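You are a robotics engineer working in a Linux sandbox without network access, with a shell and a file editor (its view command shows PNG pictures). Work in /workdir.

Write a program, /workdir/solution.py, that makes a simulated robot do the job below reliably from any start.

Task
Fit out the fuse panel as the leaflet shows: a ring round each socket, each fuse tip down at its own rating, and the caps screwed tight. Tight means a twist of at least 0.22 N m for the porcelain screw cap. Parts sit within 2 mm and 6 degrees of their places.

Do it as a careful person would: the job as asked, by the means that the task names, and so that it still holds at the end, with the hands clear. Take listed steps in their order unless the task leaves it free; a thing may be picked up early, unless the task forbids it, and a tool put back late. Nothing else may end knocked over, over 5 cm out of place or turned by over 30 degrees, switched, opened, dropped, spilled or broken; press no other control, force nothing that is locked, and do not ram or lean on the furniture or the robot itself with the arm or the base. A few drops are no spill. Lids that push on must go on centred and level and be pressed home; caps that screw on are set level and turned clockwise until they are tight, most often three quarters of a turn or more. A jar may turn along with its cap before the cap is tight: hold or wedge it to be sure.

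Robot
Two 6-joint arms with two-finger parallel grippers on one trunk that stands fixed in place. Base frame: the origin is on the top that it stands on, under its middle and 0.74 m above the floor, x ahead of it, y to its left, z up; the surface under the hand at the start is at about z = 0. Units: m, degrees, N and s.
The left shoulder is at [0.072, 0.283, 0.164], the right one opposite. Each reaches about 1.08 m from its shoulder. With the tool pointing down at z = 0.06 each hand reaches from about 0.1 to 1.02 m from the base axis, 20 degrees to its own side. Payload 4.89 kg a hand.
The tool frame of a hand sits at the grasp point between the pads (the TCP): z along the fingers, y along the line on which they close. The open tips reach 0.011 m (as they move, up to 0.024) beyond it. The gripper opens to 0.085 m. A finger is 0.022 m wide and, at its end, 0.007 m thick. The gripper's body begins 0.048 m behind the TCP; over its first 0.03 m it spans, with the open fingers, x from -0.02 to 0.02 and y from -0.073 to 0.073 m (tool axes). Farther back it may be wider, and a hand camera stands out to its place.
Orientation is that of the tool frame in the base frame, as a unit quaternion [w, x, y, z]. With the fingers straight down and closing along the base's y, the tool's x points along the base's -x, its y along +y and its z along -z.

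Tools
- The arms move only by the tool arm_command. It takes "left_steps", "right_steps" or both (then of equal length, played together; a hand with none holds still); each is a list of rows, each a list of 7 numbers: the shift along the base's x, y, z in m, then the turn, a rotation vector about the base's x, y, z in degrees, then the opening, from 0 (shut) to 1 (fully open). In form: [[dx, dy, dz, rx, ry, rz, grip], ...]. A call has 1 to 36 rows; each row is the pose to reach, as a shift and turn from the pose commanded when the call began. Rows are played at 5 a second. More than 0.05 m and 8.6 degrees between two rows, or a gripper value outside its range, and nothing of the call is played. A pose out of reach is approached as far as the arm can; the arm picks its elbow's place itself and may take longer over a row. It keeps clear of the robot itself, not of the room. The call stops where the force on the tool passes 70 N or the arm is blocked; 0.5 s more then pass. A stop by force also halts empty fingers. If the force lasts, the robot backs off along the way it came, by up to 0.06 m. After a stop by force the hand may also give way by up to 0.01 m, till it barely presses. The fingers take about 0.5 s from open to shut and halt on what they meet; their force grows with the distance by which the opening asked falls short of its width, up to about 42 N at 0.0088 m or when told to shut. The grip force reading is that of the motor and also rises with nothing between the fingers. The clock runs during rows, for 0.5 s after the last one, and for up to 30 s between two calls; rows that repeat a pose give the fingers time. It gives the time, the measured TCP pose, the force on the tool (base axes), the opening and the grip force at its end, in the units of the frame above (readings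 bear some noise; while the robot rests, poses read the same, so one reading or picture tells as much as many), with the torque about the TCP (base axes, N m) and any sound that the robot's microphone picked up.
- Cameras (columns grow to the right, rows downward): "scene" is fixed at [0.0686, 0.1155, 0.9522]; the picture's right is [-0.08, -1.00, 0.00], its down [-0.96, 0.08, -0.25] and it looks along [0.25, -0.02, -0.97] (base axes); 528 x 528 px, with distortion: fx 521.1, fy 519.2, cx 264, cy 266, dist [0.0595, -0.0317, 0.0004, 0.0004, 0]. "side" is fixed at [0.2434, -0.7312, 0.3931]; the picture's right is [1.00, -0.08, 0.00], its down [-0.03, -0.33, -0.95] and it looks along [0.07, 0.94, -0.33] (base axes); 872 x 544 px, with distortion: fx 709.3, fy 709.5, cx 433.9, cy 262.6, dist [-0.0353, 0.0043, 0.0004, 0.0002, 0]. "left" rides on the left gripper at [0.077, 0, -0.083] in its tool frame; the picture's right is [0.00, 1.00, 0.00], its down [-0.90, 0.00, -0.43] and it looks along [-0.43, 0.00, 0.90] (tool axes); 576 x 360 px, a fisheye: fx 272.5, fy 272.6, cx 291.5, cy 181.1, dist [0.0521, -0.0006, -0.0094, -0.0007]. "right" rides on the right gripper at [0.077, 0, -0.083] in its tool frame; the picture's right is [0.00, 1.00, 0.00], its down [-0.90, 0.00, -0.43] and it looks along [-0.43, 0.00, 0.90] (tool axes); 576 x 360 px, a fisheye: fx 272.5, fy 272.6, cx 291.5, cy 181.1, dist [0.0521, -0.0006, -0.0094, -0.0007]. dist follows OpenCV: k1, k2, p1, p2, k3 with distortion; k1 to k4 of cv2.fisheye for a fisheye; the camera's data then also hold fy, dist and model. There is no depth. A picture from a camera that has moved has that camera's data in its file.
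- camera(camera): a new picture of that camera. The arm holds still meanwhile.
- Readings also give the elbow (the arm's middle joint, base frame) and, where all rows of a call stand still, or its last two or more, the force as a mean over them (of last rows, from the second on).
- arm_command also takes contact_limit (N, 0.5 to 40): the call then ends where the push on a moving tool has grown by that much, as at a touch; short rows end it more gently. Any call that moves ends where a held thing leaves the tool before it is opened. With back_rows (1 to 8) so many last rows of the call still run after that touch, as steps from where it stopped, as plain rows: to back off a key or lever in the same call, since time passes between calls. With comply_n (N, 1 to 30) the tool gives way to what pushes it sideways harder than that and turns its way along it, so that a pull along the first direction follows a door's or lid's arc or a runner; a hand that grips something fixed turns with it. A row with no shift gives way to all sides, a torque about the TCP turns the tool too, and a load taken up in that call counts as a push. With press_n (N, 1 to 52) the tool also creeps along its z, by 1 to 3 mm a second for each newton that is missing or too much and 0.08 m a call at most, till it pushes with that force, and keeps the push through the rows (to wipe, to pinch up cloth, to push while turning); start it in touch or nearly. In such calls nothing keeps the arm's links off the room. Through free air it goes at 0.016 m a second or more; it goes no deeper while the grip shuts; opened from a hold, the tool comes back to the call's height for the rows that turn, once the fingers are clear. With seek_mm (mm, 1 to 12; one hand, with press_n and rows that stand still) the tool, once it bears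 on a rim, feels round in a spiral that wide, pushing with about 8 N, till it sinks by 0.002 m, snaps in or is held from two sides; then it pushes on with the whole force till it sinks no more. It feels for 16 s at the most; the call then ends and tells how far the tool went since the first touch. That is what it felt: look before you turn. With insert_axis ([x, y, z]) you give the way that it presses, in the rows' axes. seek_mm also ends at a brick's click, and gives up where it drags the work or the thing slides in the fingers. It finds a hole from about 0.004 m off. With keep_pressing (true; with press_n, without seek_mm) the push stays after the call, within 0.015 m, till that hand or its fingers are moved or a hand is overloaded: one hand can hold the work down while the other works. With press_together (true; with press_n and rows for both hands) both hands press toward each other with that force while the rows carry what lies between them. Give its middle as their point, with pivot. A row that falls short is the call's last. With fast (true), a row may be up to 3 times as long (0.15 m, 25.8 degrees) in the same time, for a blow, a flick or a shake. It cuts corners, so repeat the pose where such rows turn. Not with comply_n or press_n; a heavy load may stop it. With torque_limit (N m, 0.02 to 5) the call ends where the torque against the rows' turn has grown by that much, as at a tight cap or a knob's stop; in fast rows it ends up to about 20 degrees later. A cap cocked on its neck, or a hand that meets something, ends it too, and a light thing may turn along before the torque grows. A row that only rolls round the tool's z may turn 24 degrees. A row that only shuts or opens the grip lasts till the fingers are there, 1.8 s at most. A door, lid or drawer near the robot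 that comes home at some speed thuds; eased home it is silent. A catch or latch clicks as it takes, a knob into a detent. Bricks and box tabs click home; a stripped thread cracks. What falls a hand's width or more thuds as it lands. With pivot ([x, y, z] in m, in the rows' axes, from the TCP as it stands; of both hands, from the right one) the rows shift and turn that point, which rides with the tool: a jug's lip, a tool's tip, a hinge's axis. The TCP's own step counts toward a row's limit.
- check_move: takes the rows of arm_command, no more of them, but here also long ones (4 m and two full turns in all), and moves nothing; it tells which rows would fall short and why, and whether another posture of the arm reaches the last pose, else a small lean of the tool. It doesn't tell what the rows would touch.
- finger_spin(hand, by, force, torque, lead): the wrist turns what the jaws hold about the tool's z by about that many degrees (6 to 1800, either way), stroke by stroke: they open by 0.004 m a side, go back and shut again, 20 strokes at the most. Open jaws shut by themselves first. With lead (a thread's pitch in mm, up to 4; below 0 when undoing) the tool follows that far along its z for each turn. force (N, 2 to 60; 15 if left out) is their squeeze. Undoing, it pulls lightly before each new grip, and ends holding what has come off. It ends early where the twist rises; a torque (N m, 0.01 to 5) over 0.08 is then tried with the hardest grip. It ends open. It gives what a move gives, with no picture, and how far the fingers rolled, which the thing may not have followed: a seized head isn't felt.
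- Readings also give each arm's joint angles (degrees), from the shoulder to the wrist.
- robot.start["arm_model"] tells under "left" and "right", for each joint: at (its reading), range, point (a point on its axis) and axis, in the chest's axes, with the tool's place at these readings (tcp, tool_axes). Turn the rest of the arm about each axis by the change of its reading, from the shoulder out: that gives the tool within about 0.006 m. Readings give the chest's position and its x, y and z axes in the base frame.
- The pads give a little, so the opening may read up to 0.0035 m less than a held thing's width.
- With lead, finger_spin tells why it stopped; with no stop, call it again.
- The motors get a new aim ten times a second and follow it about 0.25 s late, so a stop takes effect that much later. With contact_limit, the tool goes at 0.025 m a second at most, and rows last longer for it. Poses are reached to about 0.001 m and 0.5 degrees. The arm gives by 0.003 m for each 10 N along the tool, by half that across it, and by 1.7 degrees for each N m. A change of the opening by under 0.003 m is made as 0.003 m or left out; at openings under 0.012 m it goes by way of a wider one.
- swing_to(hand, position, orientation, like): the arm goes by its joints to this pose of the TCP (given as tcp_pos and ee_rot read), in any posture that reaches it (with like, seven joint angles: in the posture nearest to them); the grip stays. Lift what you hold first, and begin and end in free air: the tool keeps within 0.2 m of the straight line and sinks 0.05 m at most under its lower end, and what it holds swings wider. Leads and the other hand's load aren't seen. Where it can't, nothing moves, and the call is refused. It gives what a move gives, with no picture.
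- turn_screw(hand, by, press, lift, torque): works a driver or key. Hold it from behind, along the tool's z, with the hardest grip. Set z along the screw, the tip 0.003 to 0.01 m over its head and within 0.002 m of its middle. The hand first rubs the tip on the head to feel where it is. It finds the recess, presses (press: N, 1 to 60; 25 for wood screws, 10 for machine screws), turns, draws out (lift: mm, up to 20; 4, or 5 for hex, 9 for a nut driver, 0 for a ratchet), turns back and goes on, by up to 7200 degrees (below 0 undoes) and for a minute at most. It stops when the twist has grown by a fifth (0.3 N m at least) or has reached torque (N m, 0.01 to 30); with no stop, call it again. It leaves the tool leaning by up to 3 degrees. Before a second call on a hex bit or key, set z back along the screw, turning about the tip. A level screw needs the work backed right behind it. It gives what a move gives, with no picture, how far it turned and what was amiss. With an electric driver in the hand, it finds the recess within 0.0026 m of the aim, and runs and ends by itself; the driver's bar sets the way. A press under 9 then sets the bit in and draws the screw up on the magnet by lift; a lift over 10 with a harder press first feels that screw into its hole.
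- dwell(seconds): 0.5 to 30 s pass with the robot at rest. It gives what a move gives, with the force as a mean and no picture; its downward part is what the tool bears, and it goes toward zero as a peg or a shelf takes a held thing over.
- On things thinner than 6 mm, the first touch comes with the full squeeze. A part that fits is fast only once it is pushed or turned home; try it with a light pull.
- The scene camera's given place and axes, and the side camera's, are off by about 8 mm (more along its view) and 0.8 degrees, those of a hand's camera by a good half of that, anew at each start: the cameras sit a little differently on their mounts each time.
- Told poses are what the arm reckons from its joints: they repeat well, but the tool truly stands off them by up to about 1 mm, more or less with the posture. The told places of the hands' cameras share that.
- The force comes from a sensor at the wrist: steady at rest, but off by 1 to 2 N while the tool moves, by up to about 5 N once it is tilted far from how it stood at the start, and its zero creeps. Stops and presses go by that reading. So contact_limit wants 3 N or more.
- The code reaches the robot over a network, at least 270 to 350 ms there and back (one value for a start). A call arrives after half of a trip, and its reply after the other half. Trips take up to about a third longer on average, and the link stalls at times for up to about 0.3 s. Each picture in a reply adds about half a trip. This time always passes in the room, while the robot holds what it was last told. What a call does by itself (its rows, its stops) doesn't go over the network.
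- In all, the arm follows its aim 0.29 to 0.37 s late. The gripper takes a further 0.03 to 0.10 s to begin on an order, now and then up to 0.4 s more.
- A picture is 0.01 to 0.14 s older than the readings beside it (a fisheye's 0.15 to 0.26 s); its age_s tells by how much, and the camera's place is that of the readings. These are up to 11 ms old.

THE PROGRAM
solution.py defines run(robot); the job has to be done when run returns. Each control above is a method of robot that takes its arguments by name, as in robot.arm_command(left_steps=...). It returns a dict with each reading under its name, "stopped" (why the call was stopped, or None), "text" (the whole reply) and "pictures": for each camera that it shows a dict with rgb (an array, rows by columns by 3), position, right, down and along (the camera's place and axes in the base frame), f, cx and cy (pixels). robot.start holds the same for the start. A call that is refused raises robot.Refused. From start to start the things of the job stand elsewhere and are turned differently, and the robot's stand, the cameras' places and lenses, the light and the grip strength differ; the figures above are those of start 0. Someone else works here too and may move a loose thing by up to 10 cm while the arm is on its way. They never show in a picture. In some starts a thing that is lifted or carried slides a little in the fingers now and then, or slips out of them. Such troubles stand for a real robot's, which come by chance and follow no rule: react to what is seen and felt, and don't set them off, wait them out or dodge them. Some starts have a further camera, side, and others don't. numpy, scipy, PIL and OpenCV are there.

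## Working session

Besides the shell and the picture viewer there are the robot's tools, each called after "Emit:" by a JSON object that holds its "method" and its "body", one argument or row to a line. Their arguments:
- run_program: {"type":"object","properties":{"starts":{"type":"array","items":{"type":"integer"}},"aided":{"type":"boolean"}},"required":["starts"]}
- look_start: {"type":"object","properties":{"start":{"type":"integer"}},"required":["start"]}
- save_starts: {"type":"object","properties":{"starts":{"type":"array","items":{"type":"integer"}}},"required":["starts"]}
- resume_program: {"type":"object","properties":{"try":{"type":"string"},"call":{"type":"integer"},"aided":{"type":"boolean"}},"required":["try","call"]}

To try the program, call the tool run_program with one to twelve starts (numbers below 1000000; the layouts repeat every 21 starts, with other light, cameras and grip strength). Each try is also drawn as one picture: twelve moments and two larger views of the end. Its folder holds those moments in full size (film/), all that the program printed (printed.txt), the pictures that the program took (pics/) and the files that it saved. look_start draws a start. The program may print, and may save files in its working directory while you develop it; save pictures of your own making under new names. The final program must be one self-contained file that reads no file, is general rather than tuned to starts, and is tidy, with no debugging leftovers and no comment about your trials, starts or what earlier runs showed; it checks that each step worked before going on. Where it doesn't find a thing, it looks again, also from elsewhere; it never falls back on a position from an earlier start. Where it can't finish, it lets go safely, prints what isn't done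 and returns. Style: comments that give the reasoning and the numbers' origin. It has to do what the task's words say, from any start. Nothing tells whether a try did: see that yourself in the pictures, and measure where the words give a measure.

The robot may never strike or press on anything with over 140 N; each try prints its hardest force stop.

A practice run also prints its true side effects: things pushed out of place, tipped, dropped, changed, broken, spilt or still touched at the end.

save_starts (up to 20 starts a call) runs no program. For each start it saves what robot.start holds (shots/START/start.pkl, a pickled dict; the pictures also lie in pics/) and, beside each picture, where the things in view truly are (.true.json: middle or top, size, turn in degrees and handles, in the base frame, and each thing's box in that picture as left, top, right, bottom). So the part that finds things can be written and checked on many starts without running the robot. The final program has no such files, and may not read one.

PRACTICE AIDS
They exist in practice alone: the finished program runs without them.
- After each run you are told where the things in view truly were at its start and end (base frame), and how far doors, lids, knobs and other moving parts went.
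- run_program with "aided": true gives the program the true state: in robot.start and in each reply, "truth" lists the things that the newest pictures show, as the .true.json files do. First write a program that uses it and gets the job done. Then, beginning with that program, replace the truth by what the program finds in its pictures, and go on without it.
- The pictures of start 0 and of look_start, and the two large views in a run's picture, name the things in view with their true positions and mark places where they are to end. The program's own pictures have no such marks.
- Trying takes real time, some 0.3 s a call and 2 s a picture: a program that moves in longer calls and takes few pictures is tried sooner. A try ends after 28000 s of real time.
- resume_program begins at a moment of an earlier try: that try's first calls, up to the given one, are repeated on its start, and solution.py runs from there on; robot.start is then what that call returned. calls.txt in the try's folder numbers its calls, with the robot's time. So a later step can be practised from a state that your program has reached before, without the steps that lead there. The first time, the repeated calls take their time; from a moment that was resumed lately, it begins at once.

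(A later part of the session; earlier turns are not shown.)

Emit:
{"method": "run_program", "body": {
  "starts": [4,5,7,8,10,11],
  "aided": true
}}

```text
start 4: the program ran to its end; ended at 1780 s after 969 calls; force stops 1, the hardest at 70 N; side effects: none; picture: runs/022_start4/film.png
truly, at the start (base frame, m): fuse panel middle [0.283, 0.025, 0.027], turned -161.0 degrees; porcelain ring middle [0.241, 0.266, 0.014], turned -90.0 degrees; ten amp fuse middle [0.311, 0.194, 0.029], turned -90.0 degrees; porcelain ring middle [0.311, 0.266, 0.014], turned -90.0 degrees; twenty amp fuse middle [0.381, 0.194, 0.029], turned -90.0 degrees; porcelain ring middle [0.381, 0.266, 0.014], turned -90.0 degrees; twenty-five amp fuse middle [0.241, 0.194, 0.029], turned -90.0 degrees; porcelain screw cap middle [0.24, -0.241, 0.025], turned 101.0 degrees; porcelain screw cap middle [0.308, -0.227, 0.025], turned 101.0 degrees; porcelain screw cap middle [0.377, -0.214, 0.025], turned 101.0 degrees; box of wood screws middle [0.733, 0.544, 0.23], turned -91.0 degrees; box of crimp lugs middle [0.738, 0.417, 0.16], turned -91.0 degrees; box of terminals middle [0.748, -0.169, 0.215], turned -90.0 degrees; box of wood screws middle [0.733, 0.545, 0.17], turned -90.0 degrees; box of terminals middle [0.748, -0.167, 0.165], turned -91.0 degrees; fuse panel leaflet middle [0.562, 0.008, 0.133], turned -92.0 degrees
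truly, at the end (base frame, m): fuse panel middle [0.282, 0.026, 0.027], turned -161.0 degrees; porcelain ring middle [0.208, 0.001, 0.042], turned -50.0 degrees; ten amp fuse middle [0.356, 0.052, 0.041], turned -83.0 degrees; porcelain ring middle [0.356, 0.051, 0.042], turned -101.0 degrees; twenty amp fuse middle [0.282, 0.026, 0.041], turned -155.0 degrees; porcelain ring middle [0.282, 0.026, 0.042], turned -100.0 degrees; twenty-five amp fuse middle [0.208, 0.001, 0.041], turned 56.0 degrees; porcelain screw cap middle [0.355, 0.052, 0.063], turned 128.0 degrees; porcelain screw cap middle [0.208, 0.001, 0.063], turned -69.0 degrees; porcelain screw cap middle [0.282, 0.026, 0.063], turned 127.0 degrees; fuse tray middle [0.311, 0.23, 0.014], turned -90.0 degrees; fuse cap tray middle [0.309, -0.228, 0.006], turned -79.0 degrees; fuse panel leaflet middle [0.562, 0.008, 0.133], turned -92.0 degrees
Socket 1: test drop ring.
Socket 2: test drop ring.
Socket 3: test drop ring.
Socket 1: test drop fuse.
Socket 2: test drop fuse.
The 20 A fuse has fallen over and is stood up again.
Socket 3: test drop fuse.
The 25 A fuse has fallen over and is stood up again.
Socket 3: no 25 A fuse was found that can be taken.
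The 25 A fuse has fallen over and is stood up again.
Socket 3: no 25 A fuse was found that can be taken.
The 25 A fuse has fallen over and is stood up again.
Socket 2: test drop cap.
All three sockets have their ring, their fuse and a tight cap.

start 5: the program ran to its end; ended at 1012 s after 494 calls; force stops 0; side effects: none; picture: runs/022_start5/film.png
truly, at the start (base frame, m): fuse panel middle [0.272, -0.028, 0.027], turned -149.0 degrees; porcelain ring middle [0.172, 0.264, 0.01], turned 15.0 degrees; ten amp fuse middle [0.311, 0.194, 0.029], turned -90.0 degrees; porcelain ring middle [0.311, 0.266, 0.014], turned -90.0 degrees; twenty amp fuse middle [0.381, 0.194, 0.029], turned -90.0 degrees; porcelain ring middle [0.381, 0.266, 0.014], turned -90.0 degrees; twenty-five amp fuse middle [0.241, 0.194, 0.029], turned -90.0 degrees; porcelain screw cap middle [0.229, -0.24, 0.025], turned 94.0 degrees; porcelain screw cap middle [0.299, -0.235, 0.025], turned 94.0 degrees; porcelain screw cap middle [0.369, -0.23, 0.025], turned 94.0 degrees; box of terminals middle [0.748, 0.265, 0.165], turned -89.0 degrees; box of crimp lugs middle [0.738, 0.417, 0.16], turned -91.0 degrees; fuse panel leaflet middle [0.563, -0.033, 0.133], turned -90.0 degrees; box of terminals middle [0.748, -0.169, 0.215], turned -90.0 degrees; box of terminals middle [0.748, -0.167, 0.165], turned -91.0 degrees; box of crimp lugs middle [0.738, -0.015, 0.2], turned -91.0 degrees
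truly, at the end (base frame, m): fuse panel middle [0.271, -0.027, 0.027], turned -149.0 degrees; porcelain ring middle [0.338, 0.013, 0.042], turned -85.0 degrees; ten amp fuse middle [0.338, 0.013, 0.041], turned -163.0 degrees; porcelain ring middle [0.271, -0.026, 0.042], turned -89.0 degrees; twenty amp fuse middle [0.27, -0.027, 0.041], turned 96.0 degrees; porcelain ring middle [0.204, -0.066, 0.042], turned -89.0 degrees; twenty-five amp fuse middle [0.204, -0.066, 0.041], turned -74.0 degrees; porcelain screw cap middle [0.338, 0.013, 0.063], turned 132.0 degrees; porcelain screw cap middle [0.204, -0.066, 0.063], turned 48.0 degrees; porcelain screw cap middle [0.271, -0.027, 0.063], turned 132.0 degrees; fuse cap tray middle [0.299, -0.235, 0.006], turned -86.0 degrees; fuse panel leaflet middle [0.563, -0.033, 0.133], turned -90.0 degrees; fuse tray middle [0.311, 0.229, 0.014], turned -90.0 degrees
Socket 1: test drop fuse.
The 10 A fuse has fallen over and is stood up again.
Socket 2: test drop fuse.
The 20 A fuse has fallen over and is stood up again.
Socket 2: test drop cap.
Socket 3: test drop cap.
The cap has fallen over and is stood up again.
All three sockets have their ring, their fuse and a tight cap.

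start 7: the program ran to its end; ended at 1354 s after 731 calls; force stops 0; side effects: none; picture: runs/022_start7/film.png
truly, at the start (base frame, m): fuse panel middle [0.292, 0.041, 0.027], turned -14.0 degrees; porcelain ring middle [0.145, 0.259, 0.01], turned 93.0 degrees; ten amp fuse middle [0.311, 0.194, 0.029], turned -90.0 degrees; porcelain ring middle [0.311, 0.266, 0.014], turned -90.0 degrees; twenty amp fuse middle [0.381, 0.194, 0.029], turned -90.0 degrees; porcelain ring middle [0.381, 0.266, 0.014], turned -90.0 degrees; twenty-five amp fuse middle [0.241, 0.194, 0.029], turned -90.0 degrees; porcelain screw cap middle [0.228, -0.206, 0.025], turned 98.0 degrees; porcelain screw cap middle [0.297, -0.197, 0.025], turned 98.0 degrees; porcelain screw cap middle [0.366, -0.188, 0.025], turned 98.0 degrees; box of wood screws middle [0.733, 0.544, 0.23], turned -91.0 degrees; box of wood screws middle [0.733, 0.545, 0.17], turned -90.0 degrees; box of terminals middle [0.748, -0.169, 0.215], turned -90.0 degrees; box of crimp lugs middle [0.738, -0.015, 0.2], turned -91.0 degrees; box of crimp lugs middle [0.738, 0.417, 0.16], turned -91.0 degrees; box of terminals middle [0.748, -0.167, 0.165], turned -91.0 degrees
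truly, at the end (base frame, m): fuse panel middle [0.291, 0.043, 0.027], turned -15.0 degrees; porcelain ring middle [0.215, 0.063, 0.042], turned 138.0 degrees; ten amp fuse middle [0.216, 0.063, 0.041], turned 149.0 degrees; porcelain ring middle [0.292, 0.043, 0.042], turned -128.0 degrees; twenty amp fuse middle [0.291, 0.043, 0.041], turned -90.0 degrees; porcelain ring middle [0.367, 0.022, 0.042], turned -75.0 degrees; twenty-five amp fuse middle [0.367, 0.023, 0.041], turned 149.0 degrees; porcelain screw cap middle [0.367, 0.023, 0.063], turned 3.0 degrees; porcelain screw cap middle [0.291, 0.043, 0.063], turned 92.0 degrees; porcelain screw cap middle [0.216, 0.063, 0.063], turned 90.0 degrees; fuse panel leaflet middle [0.55, 0.041, 0.133], turned -88.0 degrees; fuse tray middle [0.312, 0.23, 0.014], turned -90.0 degrees; fuse cap tray middle [0.297, -0.197, 0.006], turned -82.0 degrees; box of crimp lugs middle [0.738, -0.015, 0.2], turned -91.0 degrees; box of crimp lugs middle [0.738, -0.016, 0.16], turned -90.0 degrees; box of wood screws middle [0.733, 0.126, 0.17], turned -91.0 degrees
Socket 1: test drop fuse.
The 10 A fuse has fallen over and is stood up again.
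Socket 3: test drop fuse.
The 25 A fuse has fallen over and is stood up again.
Socket 1: test drop cap.
Socket 2: test drop cap.
The cap has fallen over and is stood up again.
Socket 3: test drop cap.
The cap has fallen over and is stood up again.
Socket 3: the left arm was stopped: stopped in row 5 (left hand): the held thing left the tool; the commanded pose is now the measured one.
The cap has fallen over and is stood up again.
All three sockets have their ring, their fuse and a tight cap.

start 8: the program ran to its end; ended at 550 s after 407 calls; force stops 0; side effects: none; picture: runs/022_start8/film.png
truly, at the start (base frame, m): fuse panel middle [0.209, -0.006, 0.027], turned 23.0 degrees; porcelain ring middle [0.253, 0.345, 0.01], turned -179.0 degrees; ten amp fuse middle [0.311, 0.194, 0.029], turned -90.0 degrees; porcelain ring middle [0.311, 0.266, 0.014], turned -90.0 degrees; twenty amp fuse middle [0.381, 0.194, 0.029], turned -90.0 degrees; porcelain ring middle [0.381, 0.266, 0.014], turned -90.0 degrees; twenty-five amp fuse middle [0.241, 0.194, 0.029], turned -90.0 degrees; porcelain screw cap middle [0.236, -0.208, 0.025], turned 87.0 degrees; porcelain screw cap middle [0.306, -0.212, 0.025], turned 87.0 degrees; porcelain screw cap middle [0.376, -0.216, 0.025], turned 87.0 degrees; box of crimp lugs middle [0.738, -0.015, 0.2], turned -91.0 degrees; fuse panel leaflet middle [0.554, -0.108, 0.133], turned -88.0 degrees; box of crimp lugs middle [0.738, -0.016, 0.16], turned -90.0 degrees; box of terminals middle [0.748, -0.169, 0.215], turned -90.0 degrees; box of terminals middle [0.748, -0.167, 0.165], turned -91.0 degrees; box of wood screws middle [0.733, 0.126, 0.17], turned -91.0 degrees
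truly, at the end (base frame, m): fuse panel middle [0.209, -0.006, 0.027], turned 23.0 degrees; porcelain ring middle [0.137, -0.036, 0.042], turned -176.0 degrees; ten amp fuse middle [0.355, 0.217, 0.015], turned -67.0 degrees; porcelain ring middle [0.209, -0.006, 0.042], turned -80.0 degrees; twenty amp fuse middle [0.381, 0.194, 0.029], turned -90.0 degrees; porcelain ring middle [0.281, 0.024, 0.042], turned -87.0 degrees; twenty-five amp fuse middle [0.241, 0.194, 0.029], turned -90.0 degrees; porcelain screw cap middle [0.236, -0.208, 0.025], turned 87.0 degrees; porcelain screw cap middle [0.306, -0.212, 0.025], turned 87.0 degrees; porcelain screw cap middle [0.376, -0.216, 0.025], turned 87.0 degrees; box of wall plugs middle [0.743, -0.483, 0.26], turned -90.0 degrees; box of wall plugs middle [0.743, -0.486, 0.18], turned -91.0 degrees; box of terminals middle [0.748, -0.631, 0.165], turned -91.0 degrees; fuse panel leaflet middle [0.554, -0.108, 0.133], turned -88.0 degrees; fuse cap tray middle [0.306, -0.212, 0.006], turned -93.0 degrees; box of terminals middle [0.748, -0.169, 0.215], turned -90.0 degrees
Socket 3: test drop ring.
Socket 1: test drop fuse.
The 10 A fuse has fallen over and is stood up again.
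Socket 1: there is no bare place to stand a part up.
The 10 A fuse has fallen over and is stood up again.
Socket 1: there is no bare place to stand a part up.
The 10 A fuse has fallen over and is stood up again.
Socket 1: there is no bare place to stand a part up.
The 10 A fuse has fallen over and is stood up again.
Socket 1: there is no bare place to stand a part up.
The 10 A fuse has fallen over and is stood up again.
Socket 1: there is no bare place to stand a part up.
The 10 A fuse has fallen over and is stood up again.
Socket 1: there is no bare place to stand a part up.
Giving up: the 10 A fuse could not be fitted.
Not done: fuse in socket 1, fuse in socket 2, fuse in socket 3, cap in socket 1, cap in socket 2, cap in socket 3

start 10: the program ran to its end; ended at 3058 s after 1905 calls; force stops 1, the hardest at 70 N; side effects: fb cap2 on the floor; picture: runs/022_start10/film.png
truly, at the start (base frame, m): fuse panel middle [0.294, -0.026, 0.027], turned 142.0 degrees; porcelain ring middle [0.153, 0.325, 0.01], turned -73.0 degrees; ten amp fuse middle [0.311, 0.194, 0.029], turned -90.0 degrees; porcelain ring middle [0.311, 0.266, 0.014], turned -90.0 degrees; twenty amp fuse middle [0.381, 0.194, 0.029], turned -90.0 degrees; porcelain ring middle [0.381, 0.266, 0.014], turned -90.0 degrees; twenty-five amp fuse middle [0.241, 0.194, 0.029], turned -90.0 degrees; porcelain screw cap middle [0.233, -0.232, 0.025], turned 95.0 degrees; porcelain screw cap middle [0.303, -0.226, 0.025], turned 95.0 degrees; porcelain screw cap middle [0.373, -0.22, 0.025], turned 95.0 degrees; box of terminals middle [0.748, -0.169, 0.215], turned -90.0 degrees; fuse panel leaflet middle [0.555, -0.02, 0.133], turned -91.0 degrees; box of terminals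 middle [0.748, -0.167, 0.165], turned -91.0 degrees; box of crimp lugs middle [0.738, 0.417, 0.16], turned -91.0 degrees; box of crimp lugs middle [0.738, -0.015, 0.2], turned -91.0 degrees; box of crimp lugs middle [0.738, -0.016, 0.16], turned -90.0 degrees
truly, at the end (base frame, m): fuse panel middle [0.293, -0.026, 0.027], turned 142.0 degrees; porcelain ring middle [0.356, -0.074, 0.042], turned 109.0 degrees; ten amp fuse middle [0.355, -0.074, 0.041], turned 163.0 degrees; porcelain ring middle [0.294, -0.026, 0.042], turned -98.0 degrees; twenty amp fuse middle [0.293, -0.026, 0.041], turned 66.0 degrees; porcelain ring middle [0.232, 0.023, 0.042], turned -98.0 degrees; twenty-five amp fuse middle [0.232, 0.022, 0.041], turned -113.0 degrees; porcelain screw cap middle [0.293, -0.026, 0.063], turned 4.0 degrees; porcelain screw cap middle [0.355, -0.074, 0.063], turned 45.0 degrees; porcelain screw cap middle [-0.138, -1.436, -0.722], turned -113.0 degrees; fuse tray middle [0.311, 0.229, 0.014], turned -90.0 degrees; fuse panel leaflet middle [0.587, -0.006, 0.133], turned -85.0 degrees; fuse cap tray middle [0.303, -0.226, 0.006], turned -85.0 degrees
Socket 1: test drop fuse.
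The 10 A fuse has fallen over and is stood up again.
Socket 2: test drop fuse.
The 20 A fuse has fallen over and is stood up again.
Socket 1: test drop cap.
Socket 2: test drop cap.
The cap has fallen over and is stood up again.
The cap has fallen over and is stood up again.
The cap has fallen over and is stood up again.
Socket 3: no cap was found that can be taken.
The cap has fallen over and is stood up again.
The cap has fallen over and is stood up again.
Socket 3: no cap was found that can be taken.
The cap has fallen over and is stood up again.
Socket 3: no cap was found that can be taken.
The cap has fallen over and is stood up again.
The cap has fallen over and is stood up again.
Socket 3: no cap was found that can be taken.
The cap has fallen over and is stood up again.
The cap has fallen over and is stood up again.
Socket 3: no cap was found that can be taken.
The cap has fallen over and is stood up again.
The cap has fallen over and is stood up again.
The cap has fallen over and is stood up again.
Socket 3: no cap was found that can be taken.
The cap has fallen over and is stood up again.
The cap has fallen over and is stood up again.
Socket 3: no cap was found that can be taken.
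Giving up: the cap could not be fitted.
Not done: cap in socket 3

start 11: the program ran to its end; ended at 397 s after 248 calls; force stops 0; side effects: none; picture: runs/022_start11/film.png
truly, at the start (base frame, m): fuse panel middle [0.273, -0.028, 0.027], turned 30.0 degrees; porcelain ring middle [0.153, 0.224, 0.01], turned -3.0 degrees; ten amp fuse middle [0.311, 0.194, 0.029], turned -90.0 degrees; porcelain ring middle [0.311, 0.266, 0.014], turned -90.0 degrees; twenty amp fuse middle [0.381, 0.194, 0.029], turned -90.0 degrees; porcelain ring middle [0.381, 0.266, 0.014], turned -90.0 degrees; twenty-five amp fuse middle [0.241, 0.194, 0.029], turned -90.0 degrees; porcelain screw cap middle [0.241, -0.221, 0.025], turned 89.0 degrees; porcelain screw cap middle [0.311, -0.222, 0.025], turned 89.0 degrees; porcelain screw cap middle [0.381, -0.223, 0.025], turned 89.0 degrees; box of terminals middle [0.748, -0.169, 0.215], turned -90.0 degrees; box of terminals middle [0.748, -0.167, 0.165], turned -91.0 degrees; fuse panel leaflet middle [0.547, -0.087, 0.133], turned -87.0 degrees; box of terminals middle [0.748, 0.265, 0.165], turned -89.0 degrees; box of crimp lugs middle [0.738, 0.417, 0.16], turned -91.0 degrees; box of crimp lugs middle [0.738, -0.015, 0.2], turned -91.0 degrees
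truly, at the end (base frame, m): fuse panel middle [0.273, -0.028, 0.027], turned 30.0 degrees; porcelain ring middle [0.205, -0.067, 0.042], turned 8.0 degrees; ten amp fuse middle [0.31, 0.196, 0.033], turned -61.0 degrees; porcelain ring middle [0.274, -0.028, 0.042], turned -89.0 degrees; twenty amp fuse middle [0.381, 0.194, 0.029], turned -90.0 degrees; porcelain ring middle [0.34, 0.012, 0.042], turned -89.0 degrees; twenty-five amp fuse middle [0.241, 0.194, 0.029], turned -90.0 degrees; porcelain screw cap middle [0.241, -0.221, 0.025], turned 89.0 degrees; porcelain screw cap middle [0.311, -0.222, 0.025], turned 89.0 degrees; porcelain screw cap middle [0.381, -0.223, 0.025], turned 89.0 degrees; box of wall plugs middle [0.743, -0.483, 0.26], turned -90.0 degrees; box of wall plugs middle [0.743, -0.486, 0.18], turned -91.0 degrees; box of terminals middle [0.748, -0.632, 0.165], turned -91.0 degrees; fuse cap tray middle [0.311, -0.222, 0.006], turned -91.0 degrees; box of terminals middle [0.748, -0.169, 0.215], turned -90.0 degrees; fuse panel leaflet middle [0.547, -0.087, 0.133], turned -87.0 degrees
Socket 1: test drop fuse.
The 10 A fuse has fallen over and is stood up again.
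Socket 1: there is no bare place to stand a part up.
The 10 A fuse has fallen over and is stood up again.
Socket 1: there is no bare place to stand a part up.
The 10 A fuse has fallen over and is stood up again.
Socket 1: there is no bare place to stand a part up.
The 10 A fuse has fallen over and is stood up again.
Socket 1: there is no bare place to stand a part up.
The 10 A fuse has fallen over and is stood up again.
Socket 1: there is no bare place to stand a part up.
The 10 A fuse has fallen over and is stood up again.
Socket 1: there is no bare place to stand a part up.
Giving up: the 10 A fuse could not be fitted.
Not done: fuse in socket 1, fuse in socket 2, fuse in socket 3, cap in socket 1, cap in socket 2, cap in socket 3
```

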